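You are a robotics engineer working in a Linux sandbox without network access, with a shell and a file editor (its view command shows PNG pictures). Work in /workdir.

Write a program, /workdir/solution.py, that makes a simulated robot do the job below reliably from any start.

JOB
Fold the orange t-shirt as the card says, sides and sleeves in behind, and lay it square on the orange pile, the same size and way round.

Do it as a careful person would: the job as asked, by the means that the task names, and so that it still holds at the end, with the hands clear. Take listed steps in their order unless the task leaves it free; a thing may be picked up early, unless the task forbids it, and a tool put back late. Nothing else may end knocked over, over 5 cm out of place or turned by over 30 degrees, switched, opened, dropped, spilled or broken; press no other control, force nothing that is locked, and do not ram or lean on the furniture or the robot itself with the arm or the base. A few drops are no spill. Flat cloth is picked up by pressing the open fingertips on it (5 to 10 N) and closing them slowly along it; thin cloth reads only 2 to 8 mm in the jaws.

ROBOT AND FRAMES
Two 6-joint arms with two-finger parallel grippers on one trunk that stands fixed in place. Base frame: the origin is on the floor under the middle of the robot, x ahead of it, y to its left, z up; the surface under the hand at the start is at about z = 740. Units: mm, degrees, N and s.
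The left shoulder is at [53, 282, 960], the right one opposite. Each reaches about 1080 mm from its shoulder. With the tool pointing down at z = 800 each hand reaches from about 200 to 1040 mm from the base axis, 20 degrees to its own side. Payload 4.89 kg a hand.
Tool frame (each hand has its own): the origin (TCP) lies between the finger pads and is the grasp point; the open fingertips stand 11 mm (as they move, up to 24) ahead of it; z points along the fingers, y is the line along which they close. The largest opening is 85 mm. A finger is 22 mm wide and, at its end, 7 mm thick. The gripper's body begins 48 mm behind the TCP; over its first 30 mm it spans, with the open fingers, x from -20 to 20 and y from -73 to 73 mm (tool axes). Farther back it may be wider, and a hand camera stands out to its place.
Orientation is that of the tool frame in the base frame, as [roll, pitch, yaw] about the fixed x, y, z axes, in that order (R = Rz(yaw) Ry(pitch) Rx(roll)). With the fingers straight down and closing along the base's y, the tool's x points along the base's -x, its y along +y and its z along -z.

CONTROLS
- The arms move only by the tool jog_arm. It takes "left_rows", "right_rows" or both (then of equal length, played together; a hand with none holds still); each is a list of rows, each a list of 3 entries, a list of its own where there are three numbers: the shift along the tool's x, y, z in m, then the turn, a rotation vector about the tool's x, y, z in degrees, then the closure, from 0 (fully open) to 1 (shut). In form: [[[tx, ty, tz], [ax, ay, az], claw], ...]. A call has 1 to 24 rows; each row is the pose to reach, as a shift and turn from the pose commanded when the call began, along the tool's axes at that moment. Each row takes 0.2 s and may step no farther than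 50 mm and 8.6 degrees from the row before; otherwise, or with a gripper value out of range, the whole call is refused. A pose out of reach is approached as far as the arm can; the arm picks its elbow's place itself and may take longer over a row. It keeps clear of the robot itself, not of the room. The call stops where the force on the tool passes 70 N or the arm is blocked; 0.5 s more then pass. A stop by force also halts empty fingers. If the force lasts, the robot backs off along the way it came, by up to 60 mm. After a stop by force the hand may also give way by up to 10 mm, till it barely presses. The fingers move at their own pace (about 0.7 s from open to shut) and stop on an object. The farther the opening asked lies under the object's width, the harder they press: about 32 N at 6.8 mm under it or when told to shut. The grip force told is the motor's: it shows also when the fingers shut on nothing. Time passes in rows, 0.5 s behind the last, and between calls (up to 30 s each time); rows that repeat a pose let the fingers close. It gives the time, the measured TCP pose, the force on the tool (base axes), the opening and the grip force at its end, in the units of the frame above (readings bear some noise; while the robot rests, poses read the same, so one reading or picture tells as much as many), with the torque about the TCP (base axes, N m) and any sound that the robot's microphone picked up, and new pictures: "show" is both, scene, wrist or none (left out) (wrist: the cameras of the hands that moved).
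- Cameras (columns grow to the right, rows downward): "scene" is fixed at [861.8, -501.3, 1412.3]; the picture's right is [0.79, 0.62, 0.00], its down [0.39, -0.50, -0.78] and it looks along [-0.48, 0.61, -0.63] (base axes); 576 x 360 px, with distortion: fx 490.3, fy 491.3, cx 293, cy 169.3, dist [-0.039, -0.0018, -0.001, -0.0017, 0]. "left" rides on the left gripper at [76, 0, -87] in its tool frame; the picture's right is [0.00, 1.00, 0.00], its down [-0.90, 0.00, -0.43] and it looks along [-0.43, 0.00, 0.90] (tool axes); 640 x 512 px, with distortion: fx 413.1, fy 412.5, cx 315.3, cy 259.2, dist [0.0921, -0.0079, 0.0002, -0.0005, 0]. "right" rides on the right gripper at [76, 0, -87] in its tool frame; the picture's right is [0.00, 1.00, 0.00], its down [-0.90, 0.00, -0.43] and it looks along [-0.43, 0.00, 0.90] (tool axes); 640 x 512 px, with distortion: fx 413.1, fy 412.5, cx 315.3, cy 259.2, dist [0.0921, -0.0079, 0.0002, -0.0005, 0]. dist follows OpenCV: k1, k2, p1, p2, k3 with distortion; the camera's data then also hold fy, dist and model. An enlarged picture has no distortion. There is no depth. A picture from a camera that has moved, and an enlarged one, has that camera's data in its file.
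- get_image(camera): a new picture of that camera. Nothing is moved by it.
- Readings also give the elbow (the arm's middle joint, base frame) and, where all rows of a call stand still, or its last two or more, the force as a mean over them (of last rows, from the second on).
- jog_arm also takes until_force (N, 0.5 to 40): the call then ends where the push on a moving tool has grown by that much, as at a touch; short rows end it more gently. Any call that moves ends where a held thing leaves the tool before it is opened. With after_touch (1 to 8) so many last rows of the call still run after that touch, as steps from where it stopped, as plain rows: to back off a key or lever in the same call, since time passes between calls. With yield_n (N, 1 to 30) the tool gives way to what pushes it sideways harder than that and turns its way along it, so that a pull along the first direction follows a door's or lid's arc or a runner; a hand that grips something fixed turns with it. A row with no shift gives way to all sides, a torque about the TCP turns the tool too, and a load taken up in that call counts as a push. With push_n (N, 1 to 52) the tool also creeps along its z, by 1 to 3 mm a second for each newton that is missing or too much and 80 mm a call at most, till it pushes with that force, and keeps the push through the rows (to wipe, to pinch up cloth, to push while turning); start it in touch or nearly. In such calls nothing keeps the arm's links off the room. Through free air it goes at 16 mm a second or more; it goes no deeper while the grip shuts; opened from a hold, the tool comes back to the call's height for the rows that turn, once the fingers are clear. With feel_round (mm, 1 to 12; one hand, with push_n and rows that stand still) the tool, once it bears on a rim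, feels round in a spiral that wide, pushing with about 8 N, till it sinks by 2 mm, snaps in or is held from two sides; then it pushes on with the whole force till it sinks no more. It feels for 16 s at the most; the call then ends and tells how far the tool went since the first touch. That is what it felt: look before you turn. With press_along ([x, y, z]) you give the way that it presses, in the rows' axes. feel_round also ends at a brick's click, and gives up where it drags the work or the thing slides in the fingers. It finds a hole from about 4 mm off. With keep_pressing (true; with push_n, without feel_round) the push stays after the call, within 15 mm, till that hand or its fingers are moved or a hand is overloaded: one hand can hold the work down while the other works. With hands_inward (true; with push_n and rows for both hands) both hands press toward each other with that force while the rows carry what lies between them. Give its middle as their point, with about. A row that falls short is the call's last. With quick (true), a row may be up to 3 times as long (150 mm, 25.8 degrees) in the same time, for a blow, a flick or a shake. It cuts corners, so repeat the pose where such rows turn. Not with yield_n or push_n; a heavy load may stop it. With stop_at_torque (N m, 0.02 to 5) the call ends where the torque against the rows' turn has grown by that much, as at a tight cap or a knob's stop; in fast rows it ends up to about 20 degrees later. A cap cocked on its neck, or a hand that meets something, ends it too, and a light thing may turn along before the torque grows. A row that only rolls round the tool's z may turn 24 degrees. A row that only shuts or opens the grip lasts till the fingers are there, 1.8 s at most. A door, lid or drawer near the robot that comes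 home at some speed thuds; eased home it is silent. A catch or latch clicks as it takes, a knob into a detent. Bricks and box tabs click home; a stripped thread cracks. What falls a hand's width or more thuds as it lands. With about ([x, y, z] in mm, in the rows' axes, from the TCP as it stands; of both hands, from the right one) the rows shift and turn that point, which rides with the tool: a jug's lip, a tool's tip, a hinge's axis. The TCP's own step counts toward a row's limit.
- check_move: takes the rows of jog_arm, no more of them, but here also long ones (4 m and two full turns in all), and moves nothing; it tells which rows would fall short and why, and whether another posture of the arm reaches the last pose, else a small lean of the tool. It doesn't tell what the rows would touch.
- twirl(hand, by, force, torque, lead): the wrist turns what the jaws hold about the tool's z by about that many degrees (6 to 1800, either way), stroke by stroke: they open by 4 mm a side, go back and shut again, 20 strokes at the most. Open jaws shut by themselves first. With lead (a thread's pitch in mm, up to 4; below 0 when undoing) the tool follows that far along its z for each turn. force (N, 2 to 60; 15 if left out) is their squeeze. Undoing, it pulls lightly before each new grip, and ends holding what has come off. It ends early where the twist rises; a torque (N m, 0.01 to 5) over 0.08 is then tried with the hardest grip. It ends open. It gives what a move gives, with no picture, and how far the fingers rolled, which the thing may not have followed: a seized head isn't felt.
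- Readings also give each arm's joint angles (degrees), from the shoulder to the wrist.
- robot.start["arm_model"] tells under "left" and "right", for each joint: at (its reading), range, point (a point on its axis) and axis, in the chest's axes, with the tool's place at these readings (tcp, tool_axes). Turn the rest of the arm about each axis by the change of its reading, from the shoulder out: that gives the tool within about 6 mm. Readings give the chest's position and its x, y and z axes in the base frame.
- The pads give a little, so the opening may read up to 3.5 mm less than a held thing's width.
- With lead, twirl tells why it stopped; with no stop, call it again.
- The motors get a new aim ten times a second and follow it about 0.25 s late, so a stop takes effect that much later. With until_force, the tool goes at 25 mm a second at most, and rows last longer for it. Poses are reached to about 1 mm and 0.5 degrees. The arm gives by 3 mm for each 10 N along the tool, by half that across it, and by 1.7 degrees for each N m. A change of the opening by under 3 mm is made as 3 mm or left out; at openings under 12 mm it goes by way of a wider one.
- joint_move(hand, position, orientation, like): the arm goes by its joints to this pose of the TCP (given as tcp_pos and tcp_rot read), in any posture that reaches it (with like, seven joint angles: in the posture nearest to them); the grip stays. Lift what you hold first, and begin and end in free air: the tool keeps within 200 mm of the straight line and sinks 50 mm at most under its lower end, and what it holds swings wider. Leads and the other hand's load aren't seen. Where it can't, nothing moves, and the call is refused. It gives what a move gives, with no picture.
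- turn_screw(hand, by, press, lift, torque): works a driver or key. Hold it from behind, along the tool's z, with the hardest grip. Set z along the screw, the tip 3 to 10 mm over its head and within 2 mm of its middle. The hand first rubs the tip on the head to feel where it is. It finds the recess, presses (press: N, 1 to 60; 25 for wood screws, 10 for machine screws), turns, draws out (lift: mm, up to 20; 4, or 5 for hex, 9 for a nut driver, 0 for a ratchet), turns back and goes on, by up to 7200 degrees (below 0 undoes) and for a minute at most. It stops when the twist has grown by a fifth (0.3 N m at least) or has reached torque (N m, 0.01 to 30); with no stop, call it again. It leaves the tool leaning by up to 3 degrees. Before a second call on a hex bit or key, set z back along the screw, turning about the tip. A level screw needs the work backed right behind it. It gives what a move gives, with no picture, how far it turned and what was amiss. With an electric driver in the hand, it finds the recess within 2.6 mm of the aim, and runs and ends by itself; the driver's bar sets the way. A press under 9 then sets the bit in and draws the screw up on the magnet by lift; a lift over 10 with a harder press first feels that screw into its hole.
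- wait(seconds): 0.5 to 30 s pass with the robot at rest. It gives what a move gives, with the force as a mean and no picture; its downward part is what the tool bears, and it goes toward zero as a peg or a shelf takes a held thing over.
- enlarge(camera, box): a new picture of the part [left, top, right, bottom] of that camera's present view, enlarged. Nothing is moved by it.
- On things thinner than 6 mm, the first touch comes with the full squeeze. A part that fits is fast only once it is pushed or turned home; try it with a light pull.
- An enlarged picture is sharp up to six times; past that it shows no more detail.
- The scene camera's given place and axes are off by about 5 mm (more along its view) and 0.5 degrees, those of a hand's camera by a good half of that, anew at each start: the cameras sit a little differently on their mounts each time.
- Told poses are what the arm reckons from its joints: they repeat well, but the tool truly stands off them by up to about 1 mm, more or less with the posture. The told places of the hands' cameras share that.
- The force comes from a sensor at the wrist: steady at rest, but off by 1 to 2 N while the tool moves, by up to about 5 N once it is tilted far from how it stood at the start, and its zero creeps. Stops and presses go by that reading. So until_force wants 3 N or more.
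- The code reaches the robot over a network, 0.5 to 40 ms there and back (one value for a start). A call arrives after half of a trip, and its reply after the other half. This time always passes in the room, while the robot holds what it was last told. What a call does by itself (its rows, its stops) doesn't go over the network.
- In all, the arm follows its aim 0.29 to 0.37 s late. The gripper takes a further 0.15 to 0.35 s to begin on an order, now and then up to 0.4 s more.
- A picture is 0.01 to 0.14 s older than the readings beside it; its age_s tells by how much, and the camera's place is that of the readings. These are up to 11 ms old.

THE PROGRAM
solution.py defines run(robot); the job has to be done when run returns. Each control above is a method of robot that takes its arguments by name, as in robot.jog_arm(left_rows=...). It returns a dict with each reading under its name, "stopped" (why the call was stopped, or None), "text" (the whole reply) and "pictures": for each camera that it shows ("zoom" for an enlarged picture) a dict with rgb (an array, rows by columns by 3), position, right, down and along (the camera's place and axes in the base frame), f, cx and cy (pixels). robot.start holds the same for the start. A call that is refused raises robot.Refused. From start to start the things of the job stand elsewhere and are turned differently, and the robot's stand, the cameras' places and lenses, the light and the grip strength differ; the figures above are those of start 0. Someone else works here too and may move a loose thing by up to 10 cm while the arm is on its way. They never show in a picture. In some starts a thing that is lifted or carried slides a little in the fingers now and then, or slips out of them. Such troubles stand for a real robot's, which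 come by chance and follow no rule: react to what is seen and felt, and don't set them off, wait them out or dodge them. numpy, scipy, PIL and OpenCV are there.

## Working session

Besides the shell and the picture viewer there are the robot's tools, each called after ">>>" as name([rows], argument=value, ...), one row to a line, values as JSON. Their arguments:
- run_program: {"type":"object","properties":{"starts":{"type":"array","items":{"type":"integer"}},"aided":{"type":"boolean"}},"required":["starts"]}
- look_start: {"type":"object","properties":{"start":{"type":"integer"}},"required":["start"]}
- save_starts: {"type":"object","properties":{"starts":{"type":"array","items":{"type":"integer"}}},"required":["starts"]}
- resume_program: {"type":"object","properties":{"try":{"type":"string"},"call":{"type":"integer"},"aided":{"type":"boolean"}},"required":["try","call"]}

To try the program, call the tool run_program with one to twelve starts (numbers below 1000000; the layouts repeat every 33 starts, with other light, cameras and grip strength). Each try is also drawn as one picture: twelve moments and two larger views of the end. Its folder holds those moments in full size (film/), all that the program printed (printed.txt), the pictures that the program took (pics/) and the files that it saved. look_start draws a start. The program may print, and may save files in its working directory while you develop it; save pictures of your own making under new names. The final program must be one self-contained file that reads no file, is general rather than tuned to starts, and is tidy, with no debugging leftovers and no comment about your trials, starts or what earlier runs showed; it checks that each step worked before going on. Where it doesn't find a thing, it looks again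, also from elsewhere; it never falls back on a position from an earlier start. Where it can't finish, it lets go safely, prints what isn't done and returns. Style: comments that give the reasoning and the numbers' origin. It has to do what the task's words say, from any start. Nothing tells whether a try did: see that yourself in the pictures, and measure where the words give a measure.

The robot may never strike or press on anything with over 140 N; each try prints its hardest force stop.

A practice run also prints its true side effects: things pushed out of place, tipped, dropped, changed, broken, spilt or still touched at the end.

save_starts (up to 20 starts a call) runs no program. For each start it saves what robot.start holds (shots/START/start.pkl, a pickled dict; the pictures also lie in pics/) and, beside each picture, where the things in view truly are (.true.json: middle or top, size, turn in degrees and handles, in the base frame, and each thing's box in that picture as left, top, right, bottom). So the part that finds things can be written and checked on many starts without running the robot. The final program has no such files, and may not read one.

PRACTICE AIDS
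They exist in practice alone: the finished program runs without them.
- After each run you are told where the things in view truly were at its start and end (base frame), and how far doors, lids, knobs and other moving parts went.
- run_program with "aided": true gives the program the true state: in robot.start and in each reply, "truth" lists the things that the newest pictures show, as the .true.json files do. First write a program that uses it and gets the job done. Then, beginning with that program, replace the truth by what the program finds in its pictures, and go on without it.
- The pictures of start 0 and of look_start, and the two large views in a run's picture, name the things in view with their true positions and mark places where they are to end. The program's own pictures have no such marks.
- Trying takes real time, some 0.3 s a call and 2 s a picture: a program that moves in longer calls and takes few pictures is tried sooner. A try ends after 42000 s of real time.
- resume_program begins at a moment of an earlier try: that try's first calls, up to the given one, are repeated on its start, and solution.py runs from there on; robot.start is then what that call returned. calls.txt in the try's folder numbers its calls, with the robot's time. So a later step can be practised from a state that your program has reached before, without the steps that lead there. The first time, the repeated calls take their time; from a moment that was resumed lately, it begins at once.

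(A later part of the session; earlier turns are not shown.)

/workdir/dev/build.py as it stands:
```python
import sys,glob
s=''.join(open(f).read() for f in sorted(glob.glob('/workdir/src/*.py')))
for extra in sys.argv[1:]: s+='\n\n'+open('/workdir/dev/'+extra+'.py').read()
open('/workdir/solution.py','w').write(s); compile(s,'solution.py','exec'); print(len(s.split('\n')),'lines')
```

>>> run_program(starts=[166,167,169], aided=true)

```text
start 166: the program ran to its end; ended at 43 s after 20 calls; force stops 0; side effects: none; picture: runs/081_start166/film.png
truly, at the start (base frame, mm): orange t-shirt middle [662.0, 5.0, 742.0], its own corners (two of the hem, then the upper outer ends) [[423.0, -151.0, 742.0], [439.0, 182.0, 742.0], [789.0, 251.0, 743.0], [765.0, -253.0, 743.0]], the middle of its top edge [865.0, -5.0, 742.0], 100% lying open; folded orange t-shirt middle [548.0, -481.0, 792.0], turned -87.0 degrees; folded orange t-shirt middle [555.0, -472.0, 771.0], turned -85.0 degrees; folded orange t-shirt middle [550.0, -481.0, 750.0], turned -88.0 degrees
truly, at the end (base frame, mm): orange t-shirt middle [655.0, -11.0, 745.0], its own corners (two of the hem, then the upper outer ends) [[421.0, -151.0, 742.0], [440.0, 33.0, 751.0], [784.0, 74.0, 750.0], [766.0, -248.0, 742.0]], the middle of its top edge [857.0, 4.0, 742.0], 85% lying open; folded orange t-shirt middle [548.0, -481.0, 792.0], turned -87.0 degrees; folded orange t-shirt middle [555.0, -472.0, 771.0], turned -85.0 degrees; folded orange t-shirt middle [550.0, -481.0, 750.0], turned -88.0 degrees
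LOSING (662, 1, 'left', 6)
The cloth has slipped out of the left hand.
NOT RECOGNISED
Not done: the shirt is not neatly on its pile (the open shirt has lost its shape).
      END truth own [[-110, 336, 2], [-81, 519, 11], [265, 542, 10], [230, 221, 2]] neck [334, 468, 2] corners [[230, 221, 2], [296, 618, 4], [-91, 585, 7], [-110, 336, 2]] top 34.0

start 167: the program ran to its end; ended at 170 s after 64 calls; force stops 0; side effects: none; picture: runs/081_start167/film.png
truly, at the start (base frame, mm): orange t-shirt middle [619.0, 65.0, 742.0], its own corners (two of the hem, then the upper outer ends) [[425.0, -144.0, 742.0], [359.0, 183.0, 742.0], [682.0, 335.0, 743.0], [781.0, -160.0, 743.0]], the middle of its top edge [818.0, 105.0, 742.0], 100% lying open; folded orange t-shirt middle [639.0, -355.0, 792.0], turned -95.0 degrees; folded orange t-shirt middle [645.0, -353.0, 771.0], turned -93.0 degrees; folded orange t-shirt middle [639.0, -361.0, 750.0], turned -96.0 degrees
truly, at the end (base frame, mm): orange t-shirt middle [635.0, -353.0, 814.0], its own corners (two of the hem, then the upper outer ends) [[731.0, -322.0, 807.0], [722.0, -399.0, 807.0], [687.0, -307.0, 821.0], [696.0, -392.0, 813.0]], the middle of its top edge [753.0, -364.0, 804.0], 28% lying open; folded orange t-shirt middle [639.0, -355.0, 792.0], turned -95.0 degrees; folded orange t-shirt middle [645.0, -353.0, 771.0], turned -93.0 degrees; folded orange t-shirt middle [639.0, -361.0, 750.0], turned -96.0 degrees
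LOSING (619, 2, 'left', 9)
The cloth has slipped out of the left hand.
The shirt is folded; it lies 2 mm off the middle of the pile and juts out by 5 mm.
      END truth own [[89, 41, 67], [87, -37, 67], [44, 52, 81], [60, -32, 73]] neck [114, 1, 64] corners [[106, 89, 79], [-104, 79, 77], [-105, -84, 80], [107, -89, 68]] top 91.0

start 169: the program ran to its end; ended at 178 s after 64 calls; force stops 0; side effects: none; picture: runs/081_start169/film.png
truly, at the start (base frame, mm): orange t-shirt middle [699.0, 91.0, 742.0], its own corners (two of the hem, then the upper outer ends) [[472.0, -82.0, 742.0], [463.0, 251.0, 742.0], [807.0, 346.0, 743.0], [821.0, -158.0, 743.0]], the middle of its top edge [902.0, 97.0, 742.0], 100% lying open; folded orange t-shirt middle [514.0, -279.0, 792.0], turned -90.0 degrees; folded orange t-shirt middle [522.0, -273.0, 771.0], turned -89.0 degrees; folded orange t-shirt middle [514.0, -282.0, 750.0], turned -91.0 degrees
truly, at the end (base frame, mm): orange t-shirt middle [506.0, -278.0, 814.0], its own corners (two of the hem, then the upper outer ends) [[586.0, -229.0, 809.0], [592.0, -323.0, 806.0], [559.0, -222.0, 824.0], [567.0, -325.0, 815.0]], the middle of its top edge [627.0, -281.0, 804.0], 29% lying open; folded orange t-shirt middle [513.0, -281.0, 792.0], turned -91.0 degrees; folded orange t-shirt middle [522.0, -274.0, 771.0], turned -89.0 degrees; folded orange t-shirt middle [514.0, -282.0, 750.0], turned -91.0 degrees
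LOSING (699, 3, 'right', 9)
The cloth has slipped out of the right hand.
The shirt is folded; it lies 3 mm off the middle of the pile and juts out by 4 mm.
      END truth own [[72, 53, 69], [80, -41, 66], [45, 60, 84], [55, -43, 75]] neck [114, 2, 64] corners [[109, -88, 69], [107, 93, 69], [-112, 80, 78], [-109, -82, 75]] top 95.0
```

```bash
cd /workdir && python3 dev/build.py; python3 dev/stereo.py 080 081
```

```text
1057 lines
080_start16515 z | len 229 wid 186 med 178 low 168 out 3/5 yaw -0.1 v0 -1 | u -117..111 v -94..91 out L3 R5 fill 0.91 median 83 p90 87 max 89
081_start166 z | len 201 wid 168 med 163 low 155 out 2/2 yaw 1.5 v0 2 | u -109..91 v -81..86 out L3 R2 fill 0.92 median 56 p90 59 max 63
081_start167 z | len 235 wid 187 med 180 low 167 out 2/5 yaw -0.1 v0 1 | u -112..122 v -93..93 out L2 R5 fill 0.91 median 84 p90 88 max 92
081_start169 z | len 233 wid 183 med 177 low 168 out 3/4 yaw 1.0 v0 4 | u -117..115 v -86..96 out L3 R3 fill 0.92 median 82 p90 88 max 91
```

View /workdir/dev/v.png

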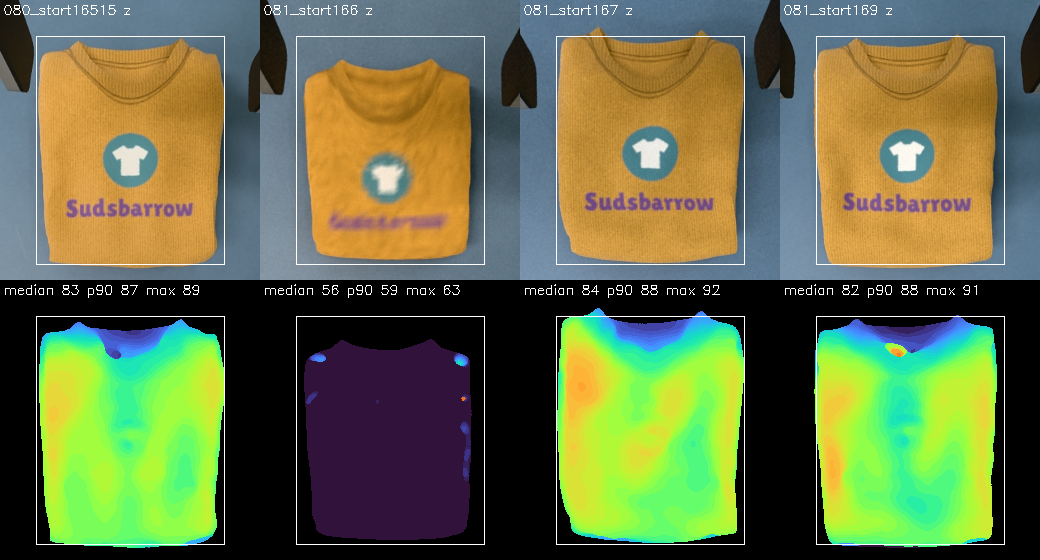

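```bash
cd /workdir && cmp src/main.py solution.py && echo same; wc -l solution.py; sed -n 1,330p solution.py
```

```text
same
1056 solution.py
"""Fold a t-shirt that lies face down, and lay it collar up on its pile.

1. Both hands fold the left side in, then the right side, each with its sleeve.
2. Both hands fold the hem up to the shoulders. The packet now lies face down.
3. One hand slides the packet half a turn round on the table. Turning it over end over end
   (step 4) reverses it, and two hands that hold it cannot change places.
4. Both hands lift it by the corners of its fold (from one hand it would hang in pleats) and
   draw it across the pile from the far edge to the near one, which leaves it face up.
5. One hand pats it flat and nudges its sides straight, and its camera measures the result.

A shirt too near the table's edge or the pile is first drawn aside. A pile too far off for the
left arm is slid nearer for step 4, and back afterwards. After every step the hand cameras tell
which stage the shirt is in and where it lies, and the next step is chosen from that.

Units are mm, degrees and N. Places on a garment are (u, v): u runs toward the collar, v to
the left of that.
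"""
from collections import namedtuple
from itertools import product

import cv2
import numpy as np
from scipy.spatial.transform import Rotation

HANDS = ('left', 'right')
SIDE = {'left': 1, 'right': -1}
X, Y, Z = np.eye(3)
TABLE = 740.0


class Trouble(Exception):
    """A step did not go as planned."""


# ---------------------------------------------------------------------------------- geometry

def unit(v):
    return v / max(np.linalg.norm(v), 1e-12)


def heading(degrees):
    return np.array([np.cos(np.radians(degrees)), np.sin(np.radians(degrees)), 0.0])


def bearing(v):
    return np.degrees(np.arctan2(v[1], v[0]))


def wrapped(degrees):
    return (degrees + 180) % 360 - 180


class Frame:
    """Level axes of a garment. Called with (u, v, height over the table), it gives that point."""

    def __init__(self, origin, yaw):
        self.origin = np.array([origin[0], origin[1], TABLE])
        self.yaw = yaw
        self.U, self.V = heading(yaw), heading(yaw + 90)

    def __call__(self, u=0.0, v=0.0, height=0.0):
        u, v, height = (np.asarray(a, float)[..., None] for a in (u, v, height))
        return self.origin + u * self.U + v * self.V + height * Z

    def local(self, point):
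        return (point - self.origin) @ self.U, (point - self.origin) @ self.V

    def moved(self, u, v, turn=0.0):
        return Frame(self(u, v), self.yaw + turn)


# ------------------------------------------------------------------------------------ seeing

# Half the outline of the open shirt as the hand cameras measure it, from the middle of the hem:
# hem corner, armpit, both ends of the cuff, shoulder seam, foot and point of the collar, nape.
HALF_SHIRT = [(0, 166.5), (262, 167), (248, 205), (338, 261), (408, 140), (433, 68), (448, 54), (433, 25)]
# The side creases, by their distance from the middle. They close in toward the hem, whose short
# flaps spring open by some 14 mm while the packet hangs, and which must stay hidden under the collar.
AT_HEM, AT_SHOULDER = 79.0, 91.0
SHOULDER = 425.0      # where they meet the shoulder seams
CREASE = 213.0        # the cross fold: with its loop, the packet is then as long as the pile
PILE_SIZE = (229.0, 189.0)
PILE_OUTLINE = np.array([(-1, 1), (1, 1), (1, -1), (-1, -1)]) * PILE_SIZE / 2
PILE_HEIGHT = 62.0    # three pieces of 21 mm
LOGO_TO_MIDDLE = 23.5  # the print on a folded piece: a round logo this far below the middle,
LOGO_TO_WORD = 49.0    # and a purple word, 130 mm long, this much lower still


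def outline(left_folded=False, right_folded=False):
    """Corners of the shirt, clockwise from above, with the given sides folded in."""
    narrow = [(0, AT_HEM), (SHOULDER, AT_SHOULDER)] + HALF_SHIRT[5:]
    left, right = (narrow if folded else HALF_SHIRT for folded in (left_folded, right_folded))
    return np.array(left + [(u, -v) for u, v in right[::-1]], float)


def packet_outline():
    """Corners of the strip with its hem folded up, from the middle of that crease."""
    corners = outline(True, True) - (CREASE + 6, 0)  # the loop takes 6 mm
    corners[[0, -1]] = (0, (AT_HEM + AT_SHOULDER) / 2), (0, -(AT_HEM + AT_SHOULDER) / 2)
    return corners


def middle_of(corners):
    return (corners.min(0) + corners.max(0)) / 2


class View:
    """One picture, sorted into orange cloth (1), blue table (-1) and anything else (0)."""

    def __init__(self, picture, offset):
        self.camera = picture
        self.axes = np.array([picture['right'], picture['down'], picture['along']])
        self.offset = offset  # how far the camera sits off its told place, in those axes
        r, g, b = np.moveaxis(cv2.GaussianBlur(picture['rgb'].astype(np.float32), (0, 0), 0.7), 2, 0)
        # Red against blue does not change with the light: about 0.6 on the cloth and -0.15 on the
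        # table. The black fingers mirror both colours, but dimly.
        warmth = (r - b) / (r + b + 1)
        self.kind = (((warmth > 0.27) & (r > 75)) * 1.0 - ((warmth < 0) & (b > 45))).astype(np.float32)
        # Blue over green is about 0.3 on the cloth and 1.1 on its purple ink; red over green is 1.5 on both.
        self.purple = ((r > 1.25 * g) & (b > 0.72 * g) & (r > 60)).astype(np.float32)

    def place(self):
        return self.camera['position'] + self.offset @ self.axes

    def at(self, points, image=None):
        """What the picture shows at a grid of points in the room (0 outside it)."""
        cam = self.camera
        x, y, depth = np.moveaxis((points - self.place()) @ self.axes.T, -1, 0)
        x, y = x / np.maximum(depth, 1.0), y / np.maximum(depth, 1.0)
        r2 = np.minimum(x * x + y * y, 2.0)
        k1, k2, p1, p2, k3 = cam['dist']
        gain = 1 + r2 * (k1 + r2 * (k2 + r2 * k3))
        col = cam['cx'] + cam['f'] * (x * gain + 2 * p1 * x * y + p2 * (r2 + 2 * x * x))
        row = cam['cy'] + cam['fy'] * (y * gain + 2 * p2 * x * y + p1 * (r2 + 2 * y * y))
        col, row = (np.clip(a, -9, 9999).astype(np.float32) for a in (col, row))
        return cv2.remap(self.kind if image is None else image, col, row, cv2.INTER_NEAREST)


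def grid(frame, u_range, v_range, step, height):
    u, v = np.meshgrid(np.arange(*u_range, step), np.arange(*v_range, step), indexing='ij')
    return u, v, frame(u, v, height)


def border(corners, spacing=6.0):
    """Points along an outline, clear of its corners, and their outward normals."""
    points, normals = [], []
    for a, b in zip(corners, np.roll(corners, -1, 0)):
        length = np.linalg.norm(b - a)
        along = (b - a) / length
        for s in np.arange(5.0, length - 4.0, spacing):
            points.append(a + s * along)
            normals.append((-along[1], along[0]))
    return np.array(points), np.array(normals)


def edge_offsets(views, frame, points, normals, height, span):
    """How far outside each point the nearest edge of cloth against table lies; nan if none shows."""
    s = np.arange(-span - 4, span + 7.0, 0.5)
    rays = points[:, None] + s[:, None] * normals[:, None]
    total, count = np.zeros(len(points)), np.zeros(len(points))
    for view in views:
        kind = view.at(frame(rays[..., 0], rays[..., 1], height))
        # 4 mm of cloth, then no more cloth, and table within the next 6 mm (the edge is blurred).
        run = np.lib.stride_tricks.sliding_window_view(kind, 20, axis=1)
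        edge = (run[..., :8] > 0).all(2) & (run[..., 8:] <= 0).all(2) & (run[..., 8:] < 0).any(2)
        where = np.where(edge, s[7:-12] + 0.25, np.inf)
        nearest = where[np.arange(len(where)), np.abs(where).argmin(1)]
        seen = np.isfinite(nearest)
        total += np.where(seen, nearest, 0)
        count += seen
    return np.where(count > 0, total / np.maximum(count, 1), np.nan)


def best_step(rows, offsets, span):
    """Least squares in which edges that disagree with the rest count less and less."""
    step = np.zeros(rows.shape[1])
    for scale in (span, 6.0, 3.0, 2.0):
        weight = 1 / (1 + ((offsets - rows @ step) / scale) ** 2)
        step = np.linalg.solve(rows.T * weight @ rows + 0.3 * np.eye(len(step)), rows.T * weight @ offsets)
    return step


def frame_rows(points, normals):
    """How far each point moves outward as its frame shifts by 1 mm each way, or turns by a degree."""
    return np.c_[normals, np.radians(points[:, 0] * normals[:, 1] - points[:, 1] * normals[:, 0])]


def fit(views, frame, corners, height):
    """Shift and turn the frame until the outline lies on the edges in the pictures."""
    points, normals = border(corners)
    for span in (30, 20, 12, 12):
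        offsets = edge_offsets(views, frame, points, normals, height, span)
        seen = np.isfinite(offsets)
        if seen.sum() < 20:
            break
        frame = frame.moved(*best_step(frame_rows(points, normals)[seen], offsets[seen], span))
    return frame


def camera_offset(views, frame, corners, height):
    """How far a camera sits off its told place, from its views of a thing that lay still.

    The error turns with the hand while the thing does not, which tells the two apart.
    """
    points, normals = border(corners)
    outward = normals @ (frame.U, frame.V)
    rows, offsets = [], []
    for view in views:
        ray = frame(*points.T, height) - view.place()
        # A camera that truly stands farther along a normal, or higher, shows that edge farther in.
        inward = outward - ((outward * ray).sum(1) / ray[:, 2])[:, None] * Z
        rows.append(np.c_[frame_rows(points, normals), -inward @ view.axes.T])
        offsets.append(edge_offsets([view], frame, points, normals, height, 15))
    rows, offsets = np.concatenate(rows), np.concatenate(offsets)
    seen = np.isfinite(offsets)
    return best_step(rows[seen], offsets[seen], 15)[3:]


def mismatch(views, frame, corners, height, slack=9.0):
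    """Share of the outline in view that has table `slack` mm inside it or cloth that far outside."""
    points, normals = border(corners)
    rays = points[:, None] + np.array([-slack, slack, slack])[:, None] * normals[:, None]
    wrong = seen = 0
    for view in views:
        # A thick edge hides some table beyond it, so the outside is tried at the cloth's top too.
        inside, low, high = view.at(frame(rays[..., 0], rays[..., 1], np.array([0, 0, 3 * height]))).T
        wrong += ((inside < 0) | ((low > 0) & (high > 0))).sum()
        seen += ((inside != 0) | (low != 0)).sum()
    return wrong / seen if seen >= 10 else 1.0


def search(views, corners, yaws, without=None):
    """The frame in which the outline covers most cloth and has most table round it.

    All of the table within the arms' reach is searched, but for the pile (`without`).
    """
    step = 5.0
    x, y, points = grid(Frame((0, 0), 0), (-100, 1350), (-1000, 900), step, 4.0)
    kind = np.clip(sum(view.at(points) for view in views), -1, 1)
    if without is not None:
        u, v = without.local(points)
        kind[(abs(u) < PILE_SIZE[0] / 2 + 10) & (abs(v) < PILE_SIZE[1] / 2 + 10)] = -1
    middle = middle_of(corners)
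    radius = int(np.linalg.norm(corners - middle, axis=1).max() / step) + 7
    best = (-np.inf, None)
    for yaw in yaws:
        shape = np.zeros((2 * radius + 1,) * 2, np.uint8)
        turned = Frame((0, 0), yaw)(*(corners - middle).T)
        cv2.fillPoly(shape, [np.round(turned[:, 1::-1] / step + radius).astype(np.int32)], 1)
        template = (2.0 * shape - cv2.dilate(shape, np.ones((11, 11), np.uint8))).astype(np.float32)
        score = cv2.matchTemplate(kind, template, cv2.TM_CCORR)
        i, j = np.unravel_index(score.argmax(), score.shape)
        if score[i, j] > best[0]:
            place = (x[i + radius, j + radius], y[i + radius, j + radius])
            best = (score[i, j], Frame(place, yaw).moved(*-middle))
    return best[1]


def packet_ends(views, frame, height):
    """How far along its frame the packet's crease and the points of its collar lie."""
    collar = packet_outline()[:, 0].max()
    ends = []
    for u, way, across, share in ((0.0, -1, np.arange(-72, 73, 6.0), 50), (collar - 8, 1, np.arange(-72, 73, 2.0), 90)):
        points = np.c_[np.full_like(across, u), across]
        offsets = edge_offsets(views, frame, points, np.tile((way, 0.0), (len(points), 1)), height, 25)
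        ends.append(u + way * (np.nanpercentile(offsets, share) if np.isfinite(offsets).any() else 0))
    return ends


def find_print(view, height):
    """Find a folded piece that lies face up at this height, by its print.

    Gives its frame (origin in the middle) and whether the whole print showed, or (None, False).
    """
    x, y, points = grid(Frame((0, 0), 0), (150, 1150), (-900, 600), 1.5, height)
    cloth = view.at(points) > 0
    near_cloth = cv2.blur(cloth.astype(np.float32), (41, 41)) > 0.35
    purple = (view.at(points, view.purple) > 0) & near_cloth
    count, words = cv2.connectedComponents(cv2.dilate(purple.astype(np.uint8), np.ones((11, 11), np.uint8)))
    rough = None
    for word in sorted((purple & (words == k) for k in range(1, count)), key=np.sum, reverse=True)[:3]:
        if word.sum() < 60:
            break
        ink = np.c_[x[word], y[word]]
        spread, axes = np.linalg.eigh(np.cov(ink.T))
        length = np.sqrt(12 * spread[1])
        for turn in (90, -90):
            # The tall letters at its start tilt the word's axis by 0.7 degrees.
            frame = Frame(ink.mean(0), wrapped(bearing(axes[:, 1]) + turn - 0.7))
            u, v, patch = grid(frame, (14, 100), (-50, 51), 1.0, height)
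            plain = view.at(patch) > 0
            radius = np.hypot(u - LOGO_TO_WORD, v)
            # The logo is a hole in the orange, 53 mm across, with cloth all round it.
            ringed = plain[radius < 18].mean() < 0.1 and plain[(radius > 37) & (radius < 47)].mean() > 0.9
            if ringed and 105 < length < 150:
                logo = ~plain & (radius < 37)
                return frame.moved(u[logo].mean() + LOGO_TO_MIDDLE, v[logo].mean() - 3.0), True
        rough = rough or Frame(ink.mean(0), 0.0).moved(LOGO_TO_WORD + LOGO_TO_MIDDLE, 0)
    return rough, False


def find_pile(views):
    """The pile's frame, as the mean over the views that show its whole print, and whether any does."""
    found = [find_print(view, PILE_HEIGHT - 2) for view in views]
    sure = [frame for frame, whole in found if whole]
    if not sure:
        return next((frame for frame, _ in found if frame), None), False
    return Frame(np.mean([frame.origin for frame in sure], 0), bearing(sum(frame.U for frame in sure))), True


# -------------------------------------------------------------------------------------- arms

Pose = namedtuple('Pose', 'tip R opening')  # `tip` is the point between the fingertips
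OPEN = 85.0
CAMERA = np.array([76.0, 0.0, -87.0])       # in the tool frame; it looks 25.5 degrees toward the fingers
BASE = {hand: np.array([60.0, 420.0 * SIDE[hand], 960.0]) for hand in HANDS}  # first joint, from arm_model
LONGEST = 807.0   # shoulder to first wrist joint: 817 with the elbow straight
NEAREST = 285.0   # wrist to the first joint's axis: any nearer and the arm meets the trunk


def turn(axis, degrees):
    return Rotation.from_rotvec(np.radians(degrees) * unit(axis)).as_matrix()


def upright(yaw):
    """Fingers straight down and closing across this heading, with the camera behind them."""
    return turn(Z, yaw) @ np.diag([-1.0, 1.0, -1.0])


def leaning(R, toward, degrees):
```

```bash
cd /workdir && sed -n 330,700p solution.py
```

```text
def leaning(R, toward, degrees):
    """The tool with its wrist tipped toward a level direction."""
    return turn(np.cross(Z, toward), degrees) @ R


def shifted(pose, by):
    return pose._replace(tip=pose.tip + by)


def tip_ahead(opening):
    """The fingers swing on 57 mm links: their tips stand 24 mm ahead of the TCP shut, 11 mm open."""
    return 24.0 - 57.0 + np.sqrt(57.0 ** 2 - (opening / 2 - 5) ** 2)


def tcp(pose):
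    return pose.tip - pose.R[:, 2] * tip_ahead(pose.opening)


def swing(a, b):
    """The turn from one pose to the other, as a rotation vector in the first one's axes."""
    return Rotation.from_matrix(a.R.T @ b.R).as_rotvec(degrees=True)


def blend(a, b, share):
    R = a.R @ Rotation.from_rotvec(share * swing(a, b), degrees=True).as_matrix()
    return Pose(a.tip + share * (b.tip - a.tip), R, b.opening)


def homeward(hand, point):
    return unit((BASE[hand] - point) * (X + Y))


def strain(hand, pose):
    """By how many mm a pose is too far for the arm (above 0) or too near (below 0); else 0.

    By arm_model the wrist lies 242 mm behind the TCP and 134 mm beside the arm's plane, and the
    last link before it is 100 mm long.
    """
    x, y, z = tcp(pose) - 242.0 * pose.R[:, 2] - BASE[hand]
    radius = np.hypot(x, y)
    if radius < NEAREST:
        return radius - NEAREST
    plane = np.arctan2(y, x) + SIDE[hand] * np.arcsin(134.0 / radius)
    ahead, up = pose.R[:2, 2] @ (np.cos(plane), np.sin(plane)), pose.R[2, 2]
    link = 100.0 / np.hypot(ahead, up)
    return max(0.0, np.hypot(np.sqrt(radius ** 2 - 134.0 ** 2) + link * up, z - link * ahead) - LONGEST)


def reachable(hand, pose):
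    """The pose, leaned about its fingertips as little as brings it within the arm's reach."""
    way = np.sign(strain(hand, pose))
    if not way:
        return pose
    best = leaning(upright(0), way * homeward(hand, pose.tip), 65)[:, 2]  # more lean gains nothing
    axis = np.cross(pose.R[:, 2], best)
    least, most = 0.0, np.degrees(np.arctan2(np.linalg.norm(axis), pose.R[:, 2] @ best))
    for _ in range(8):
        middle = (least + most) / 2
        if way * strain(hand, pose._replace(R=turn(axis, middle) @ pose.R)) > 0:
            least = middle
        else:
            most = middle
    return pose._replace(R=turn(axis, most) @ pose.R)


def eye(hand, target, height, aside=0.0, yaw=0.0):
    """A pose whose camera looks down at the target, from as nearly above it as the arm gets."""
    place = target + height * (Z - 0.3 * X) + aside * Y  # from a little behind, the tool is upright
    for _ in range(40):
        sight = target - place
        slant = np.degrees(np.arctan2(np.hypot(*sight[:2]), height))
        R = leaning(leaning(upright(yaw), heading(yaw), 25.5), -sight * (X + Y), slant)
        pose = Pose(place + R @ (tip_ahead(OPEN) * Z - CAMERA), R, OPEN)
        way = np.sign(strain(hand, pose))
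        if not way:
            break
        place = place + 15.0 * way * homeward(hand, place)
    return pose


class Arms:
    """Moves the hands through poses given in the base frame."""

    def __init__(self, robot):
        self.robot = robot
        self.reading = robot.start
        self.camera_offset = {hand: np.zeros(3) for hand in HANDS}
        self.opening = {hand: min(OPEN, robot.start[hand + '_opening']) for hand in HANDS}

    def pose(self, hand):
        """The pose last commanded: the measured one, less the 0.3 mm per N that a push gives."""
        R = Rotation.from_euler('xyz', self.reading[hand + '_tcp_rot'], degrees=True).as_matrix()
        push = self.reading[hand + '_wrist_force'][2]
        place = np.array(self.reading[hand + '_tcp_pos']) - (0.3 * push if push > 3.5 else 0) * Z
        return Pose(place + R[:, 2] * tip_ahead(self.opening[hand]), R, self.opening[hand])

    def holds(self, hand, least=0.2):
        """Shut fingers read 0.0 on nothing, and at least one step of 0.4 mm on cloth."""
        return self.opening[hand] == 0 and self.reading[hand + '_opening'] > least

    def route(self, ways, step, degrees):
        """One {hand: pose} for each row, with no row over `step` mm or `degrees` long."""
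        def length(a, b):
            return max(max(np.linalg.norm(tcp(b[hand]) - tcp(a[hand])) / step,
                           np.linalg.norm(swing(a[hand], b[hand])) / degrees) for hand in ways)

        def between(a, b):
            count = int(length(a, b)) + 1
            return [{hand: blend(a[hand], b[hand], k / count) for hand in ways} for k in range(1, count + 1)]

        def in_reach(row):
            return {hand: reachable(hand, pose) for hand, pose in row.items()}

        rows = [{hand: self.pose(hand) for hand in ways}]
        for goal in zip(*ways.values()):
            for row in between(rows[-1], in_reach(dict(zip(ways, goal)))):
                rows += between(rows[-1], in_reach(row))  # leaning on the way can lengthen a row
        return rows[1:]

    def as_told(self, rows):
        """Rows of {hand: pose} in the form that the robot takes: from the present pose, in its axes."""
        starts = {hand: self.pose(hand) for hand in rows[0]}
        return {hand + '_rows': [[(start.R.T @ (tcp(row[hand]) - tcp(start)) / 1000).tolist(),
                                  swing(start, row[hand]).tolist(),
                                  float(1 - row[hand].opening / OPEN)] for row in rows]
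                for hand, start in starts.items()}

    def can_follow(self, rows):
        rows = [{hand: reachable(hand, pose) for hand, pose in row.items()} for row in rows]
        try:
            return 'short by' not in self.robot.check_move(**self.as_told(rows))['text']
        except self.robot.Refused:
            return False

    def move(self, ways, step=42.0, quick=False, show=None, exact=True, **options):
        """Take the hands together through their lists of poses; the fingers lead the way.

        Rows keep a margin under the limits of 50 mm and 8.6 degrees (three times that if quick).
        Unless the move has to be `exact`, it will do that an arm gets as near as it can.
        """
        rows = self.route(ways, *((110.0, 20.0) if quick else (step, 7.6)))
        if quick:
            rows += rows[-1:] * 2  # time to come to rest
            options['quick'] = True
        while rows:
            part, rows = rows[:24], rows[24:]
            options.update(self.as_told(part))
            if show and not rows:
                options['show'] = show
            try:
                self.reading = self.robot.jog_arm(**options)
            except self.robot.Refused as refusal:
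                raise Trouble(f'a move was refused: {refusal}') from refusal
            self.opening.update({hand: pose.opening for hand, pose in part[-1].items()})
            if self.reading['stopped']:
                raise Trouble(self.reading['stopped'])
            if exact and 'short by' in self.reading['text']:
                raise Trouble('a pose was out of reach')

    def views(self, poses):
        """Go through free air to a pose for each hand, and give what their cameras see there."""
        self.move({hand: [pose] for hand, pose in poses.items()}, quick=True, show='wrist', exact=False)
        return [self.view(hand) for hand in poses]

    def view(self, hand):
        return View(self.reading['pictures'][hand], self.camera_offset[hand])


# ---------------------------------------------------------------------------- handling cloth

# A pinch at an edge: the inner finger stands `bite` mm inside it, the outer one `gap` mm outside.
# `out` points off the cloth, and `thickness` is what the shut fingers are expected to hold.
Grip = namedtuple('Grip', 'edge out R bite gap thickness')


def closing(grip):
    """The poses of a pinch. The inner finger stays put and holds the cloth down, while the outer
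    one, which the lean makes the lower, scrapes along the table and so gets under every layer."""
    across = grip.R[:, 1]
    widest, narrowest = grip.bite + grip.gap, grip.thickness + 3.5
    poses = []
    # Steps of 4.5 mm or more: the fingers do not follow a change of under 3 mm faithfully.
    for opening in [*np.linspace(widest, narrowest, int((widest - narrowest) / 4.5) + 1), 0, 0, 0, 0]:
        half = max(opening, grip.thickness) / 2
        # The lowest corner of the outer finger (7 mm thick, 22 wide) passes 3.5 mm over the table;
        # the push finds the rest.
        height = 3.5 + abs(across[2]) * (half + 7) + abs(grip.R[2, 0]) * 11
        tip = grip.edge + grip.out * (abs(across @ grip.out) * half - grip.bite) + height * Z
        poses.append(Pose(tip, grip.R, opening))
    return poses


def fold_path(start, way, run, longest, R, leans, top, count):
    """The poses that take a held edge from `start` over a crease `run` mm off along `way`.

    The path is a tent, not a half circle: the slack rolls the crease over and leaves the lower
    layer where it is. Both hands keep abreast, so the one with the shorter run waits at each end.
    """
    poses = []
    for share in np.linspace(0, 1, count + 1)[1:]:
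        past = np.clip(longest * (2 * share - 1), -run, run)
        height = np.interp(past, (-run, run), (4, top)) + 0.9 * (np.hypot(run, 15) - np.hypot(past, 15))
        lean = np.interp(share, (1 / 6, 5 / 6), leans)
        poses.append(Pose(start + way * (run + past) + height * Z, leaning(R, way, lean), 0))
    return poses


def leaving(pose, way, opening, slide):
    """Open, then slide off the edge before rising, so as not to lift it. The fingers swing out
    from the wrist, 266 mm behind their tips, so the arm needs no more room than it has."""
    steps = ((1, 1), (2, 2), (3, 3), (4, 4), (slide / 2, 5), (slide, 6), (slide + 3, 40), (slide + 6, 80))
    return [Pose(pose.tip + far * way + up * Z, leaning(pose.R, -way, np.degrees(far / 266)), opening)
            for far, up in steps]


def along_crease(out, side, lean, aside=0.0):
    """The tool closing across a crease, its camera to the left (1) or right (-1) of heading `out`,
    tipped by `aside` toward the camera and by `lean` toward `out`."""
    end = out + 90 * side
    return leaning(leaning(upright(end + 180), heading(end), aside), heading(out), lean)


SPREAD = 65.0    # from the middle of the packet's crease to each hand: the fingers stay just inside its corners
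HANGING = 295.0  # fingertips over the table: the packet, 205 mm below them, then clears the pile
FAR = 105.0      # fingertips beyond the pile's middle, for the collar to hang past its edge
SLANT = -35.0    # leaning back like this, the fingers put the hanging collar 25 mm farther out
# Tipped apart, the wrists clear each other. The left hand needs most to reach the pile; with any
# more its camera would be close to the table, and the right hand's close to the pile.
ASIDE = {'left': 25.0, 'right': 12.0}
# Changes of both hands' lean and of the left hand's tip aside, the mildest first. The latter counts
# more, as it twists a corner of the packet.
STANCES = sorted(product(np.arange(-30, 31, 2.5), np.arange(0, 36, 2.5)), key=lambda s: s[0] ** 2 + 3 * s[1] ** 2)


def at_corners(frame, u, height, lean, stances=STANCES):
    """Both hands' poses at the corners of the crease, and whether the arms reach them.

    The hands always lean alike, or the layers would hang askew and land so.
    """
    def stance(more_lean, more_aside):
        aside = dict(ASIDE, left=ASIDE['left'] + more_aside)
        return {hand: Pose(frame(u, SIDE[hand] * SPREAD, height),
                           along_crease(frame.yaw, SIDE[hand], lean + more_lean, aside[hand]), 0) for hand in HANDS}

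    for changes in stances:
        poses = stance(*changes)
        if not any(strain(*entry) for entry in poses.items()):
            return poses, True
    return stance(0, 0), False


def shortfall(pile, stance, lean=SLANT):
    """How far to its left the pile would have to lie for the left arm to reach over it in this stance."""
    return next((v for v in range(0, 300, 5) if at_corners(pile.moved(0, v), FAR, HANGING, lean, [stance])[1]), 300)


def gliding(start, goal):
    """(frame, share of the way) for each row of a move with a soft start and end: a swing would
    shake the flaps of the hanging packet loose. With a frame for each row, the hands stay in step."""
    way, angle = goal.origin - start.origin, wrapped(goal.yaw - start.yaw)
    shares = (1 - np.cos(np.linspace(0, np.pi, max(16, int(np.linalg.norm(way) / 24))))) / 2
    return [(Frame(start.origin + share * way, start.yaw + share * angle), share) for share in (*shares[1:], 1)]


# ----------------------------------------------------------------------------------- the job

Stage = namedtuple('Stage', 'name corners height')  # the outline, and the height of its edges
STAGES = (Stage('open shirt', outline(), 3.0),
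          Stage('shirt with one side folded', outline(True), 4.0),
          Stage('shirt with both sides folded', outline(True, True), 6.0),
          Stage('folded packet', packet_outline(), 10.0))
OPEN_SHIRT, ONE_SIDE, STRIP, PACKET = STAGES
MOST_STEPS = 12  # five to seven are needed; the rest are for trying again
CUFF, HEM_CORNER = (336.0, 261.0), (16.0, 166.5)  # where the hands take a side
DRAW = heading(73.0)  # drawn this way by its left side, the shirt has its middle in line between both hands
OVERVIEWS = ((620, -170), (500, -280), (720, -60), (560, 150))  # places between the two cameras
PARKED = {hand: Pose(np.array([560.0, y, TABLE + 350]), upright(0), OPEN)  # out of the other arm's way
          for hand, y in zip(HANDS, (220.0, -450.0))}


class Job:
    def __init__(self, robot):
        self.arms = Arms(robot)
        self.views = []      # the last look at the shirt
        self.stage = OPEN_SHIRT
        self.shirt = None    # frame: origin in the middle of the hem, later of the packet's crease
        self.pile = None     # frame: origin in the middle of the top piece
        self.home = None     # the pile's frame before it was slid nearer
        self.nearest = None  # the table comes at least this near (x), as the open shirt lay on it
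        self.outcome = None  # the (stage, frame) that the step under way should leave
        self.doubted = None  # where the shirt was taken to be when a close look did not fit
        self.grips = {}      # the last pinch,
        self.trail = []      # and the poses that the hands have passed since
        self.draws = 0       # how often the open shirt was drawn aside
        self.laid = False    # whether the packet is on the pile

    # -------- looking

    def look(self, target, height=480.0, apart=150.0, yaw=0.0):
        """Both cameras on one place, one from each side, so that their errors partly cancel."""
        return self.arms.views({hand: eye(hand, target, height, SIDE[hand] * apart, -SIDE[hand] * yaw)
                                for hand in HANDS})

    def overview(self, x, y):
        """The cameras side by side and high up: together they cover a metre of the table."""
        return self.arms.views({hand: eye(hand, Frame((x, y), 0)(0, SIDE[hand] * 200), 550.0, SIDE[hand] * 30)
                                for hand in HANDS})

    def view_of_pile(self, height=320.0):
        above = eye('right', self.pile(0, 0, PILE_HEIGHT), height)
        return self.arms.views({'right': above, 'left': PARKED['left']})[0]

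    def survey(self):
        """Find the shirt and the pile."""
        for place in OVERVIEWS:
            views = self.overview(*place)
            self.pile = find_pile(views)[0] or self.pile
            rough = search(views, OPEN_SHIRT.corners, range(-48, 49, 6), self.pile)
            if self.recognise([(OPEN_SHIRT, rough)], views):
                break
        else:
            raise Trouble('no open shirt was found')
        self.calibrate()
        self.nearest = self.shirt(*OPEN_SHIRT.corners.T)[:, 0].min()
        self.locate_pile()

    def locate_pile(self):
        """Take a close look at the pile; if it is not where it was last seen, search the table."""
        for place in (None, None) + OVERVIEWS:
            if place:
                self.pile = find_pile(self.overview(*place))[0] or self.pile
            if self.pile:
                pile, whole = find_pile([self.view_of_pile()])
                self.pile = pile or self.pile
                if whole:
                    return
        raise Trouble('the pile was not found')

    def calibrate(self):
        """The cameras err by up to 5 mm at the table. Turned three ways over the shirt, they show how."""
        middle = self.shirt(*middle_of(OPEN_SHIRT.corners))
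        looks = [self.look(middle, apart=apart, yaw=yaw) for yaw, apart in ((140, 170.0), (70, 230.0), (0, 150.0))]
        for hand, views in zip(HANDS, zip(*looks)):
            self.arms.camera_offset[hand] = camera_offset(views, self.shirt, OPEN_SHIRT.corners, OPEN_SHIRT.height)
        if not self.recognise([(OPEN_SHIRT, self.shirt)], [self.arms.view(hand) for hand in HANDS]):
            raise Trouble('the open shirt was lost from view')

    def recognise(self, guesses, views=None):
        """Look at the shirt and take on the (stage, frame) that it fits best; say whether any fits.

        The right stage misses a few hundredths of its outline, a wrong one a third or more.
        """
        stage, frame = guesses[0]
        for height, apart in ((480.0, 150.0), (560.0, 220.0), (420.0, 180.0)):
            self.views = views or self.look(frame(*middle_of(stage.corners)), height, apart)
            views = None
            found = []
            for stage, guess in guesses:
                frame = search(self.views, stage.corners, guess.yaw + np.arange(-24, 25, 6), self.pile)
                frame = fit(self.views, frame, stage.corners, stage.height)
                found.append((mismatch(self.views, frame, stage.corners, stage.height), stage, frame))
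            wrong, stage, frame = min(found, key=lambda entry: entry[0])
            if wrong < 0.15:
                self.stage, self.shirt = stage, frame
                return True
        return False

    def top_of_pile(self):
        """A view of the pile from above, and the frame of the piece that is on top now."""
        for height in (340.0, 420.0):
            view = self.view_of_pile(height)
```

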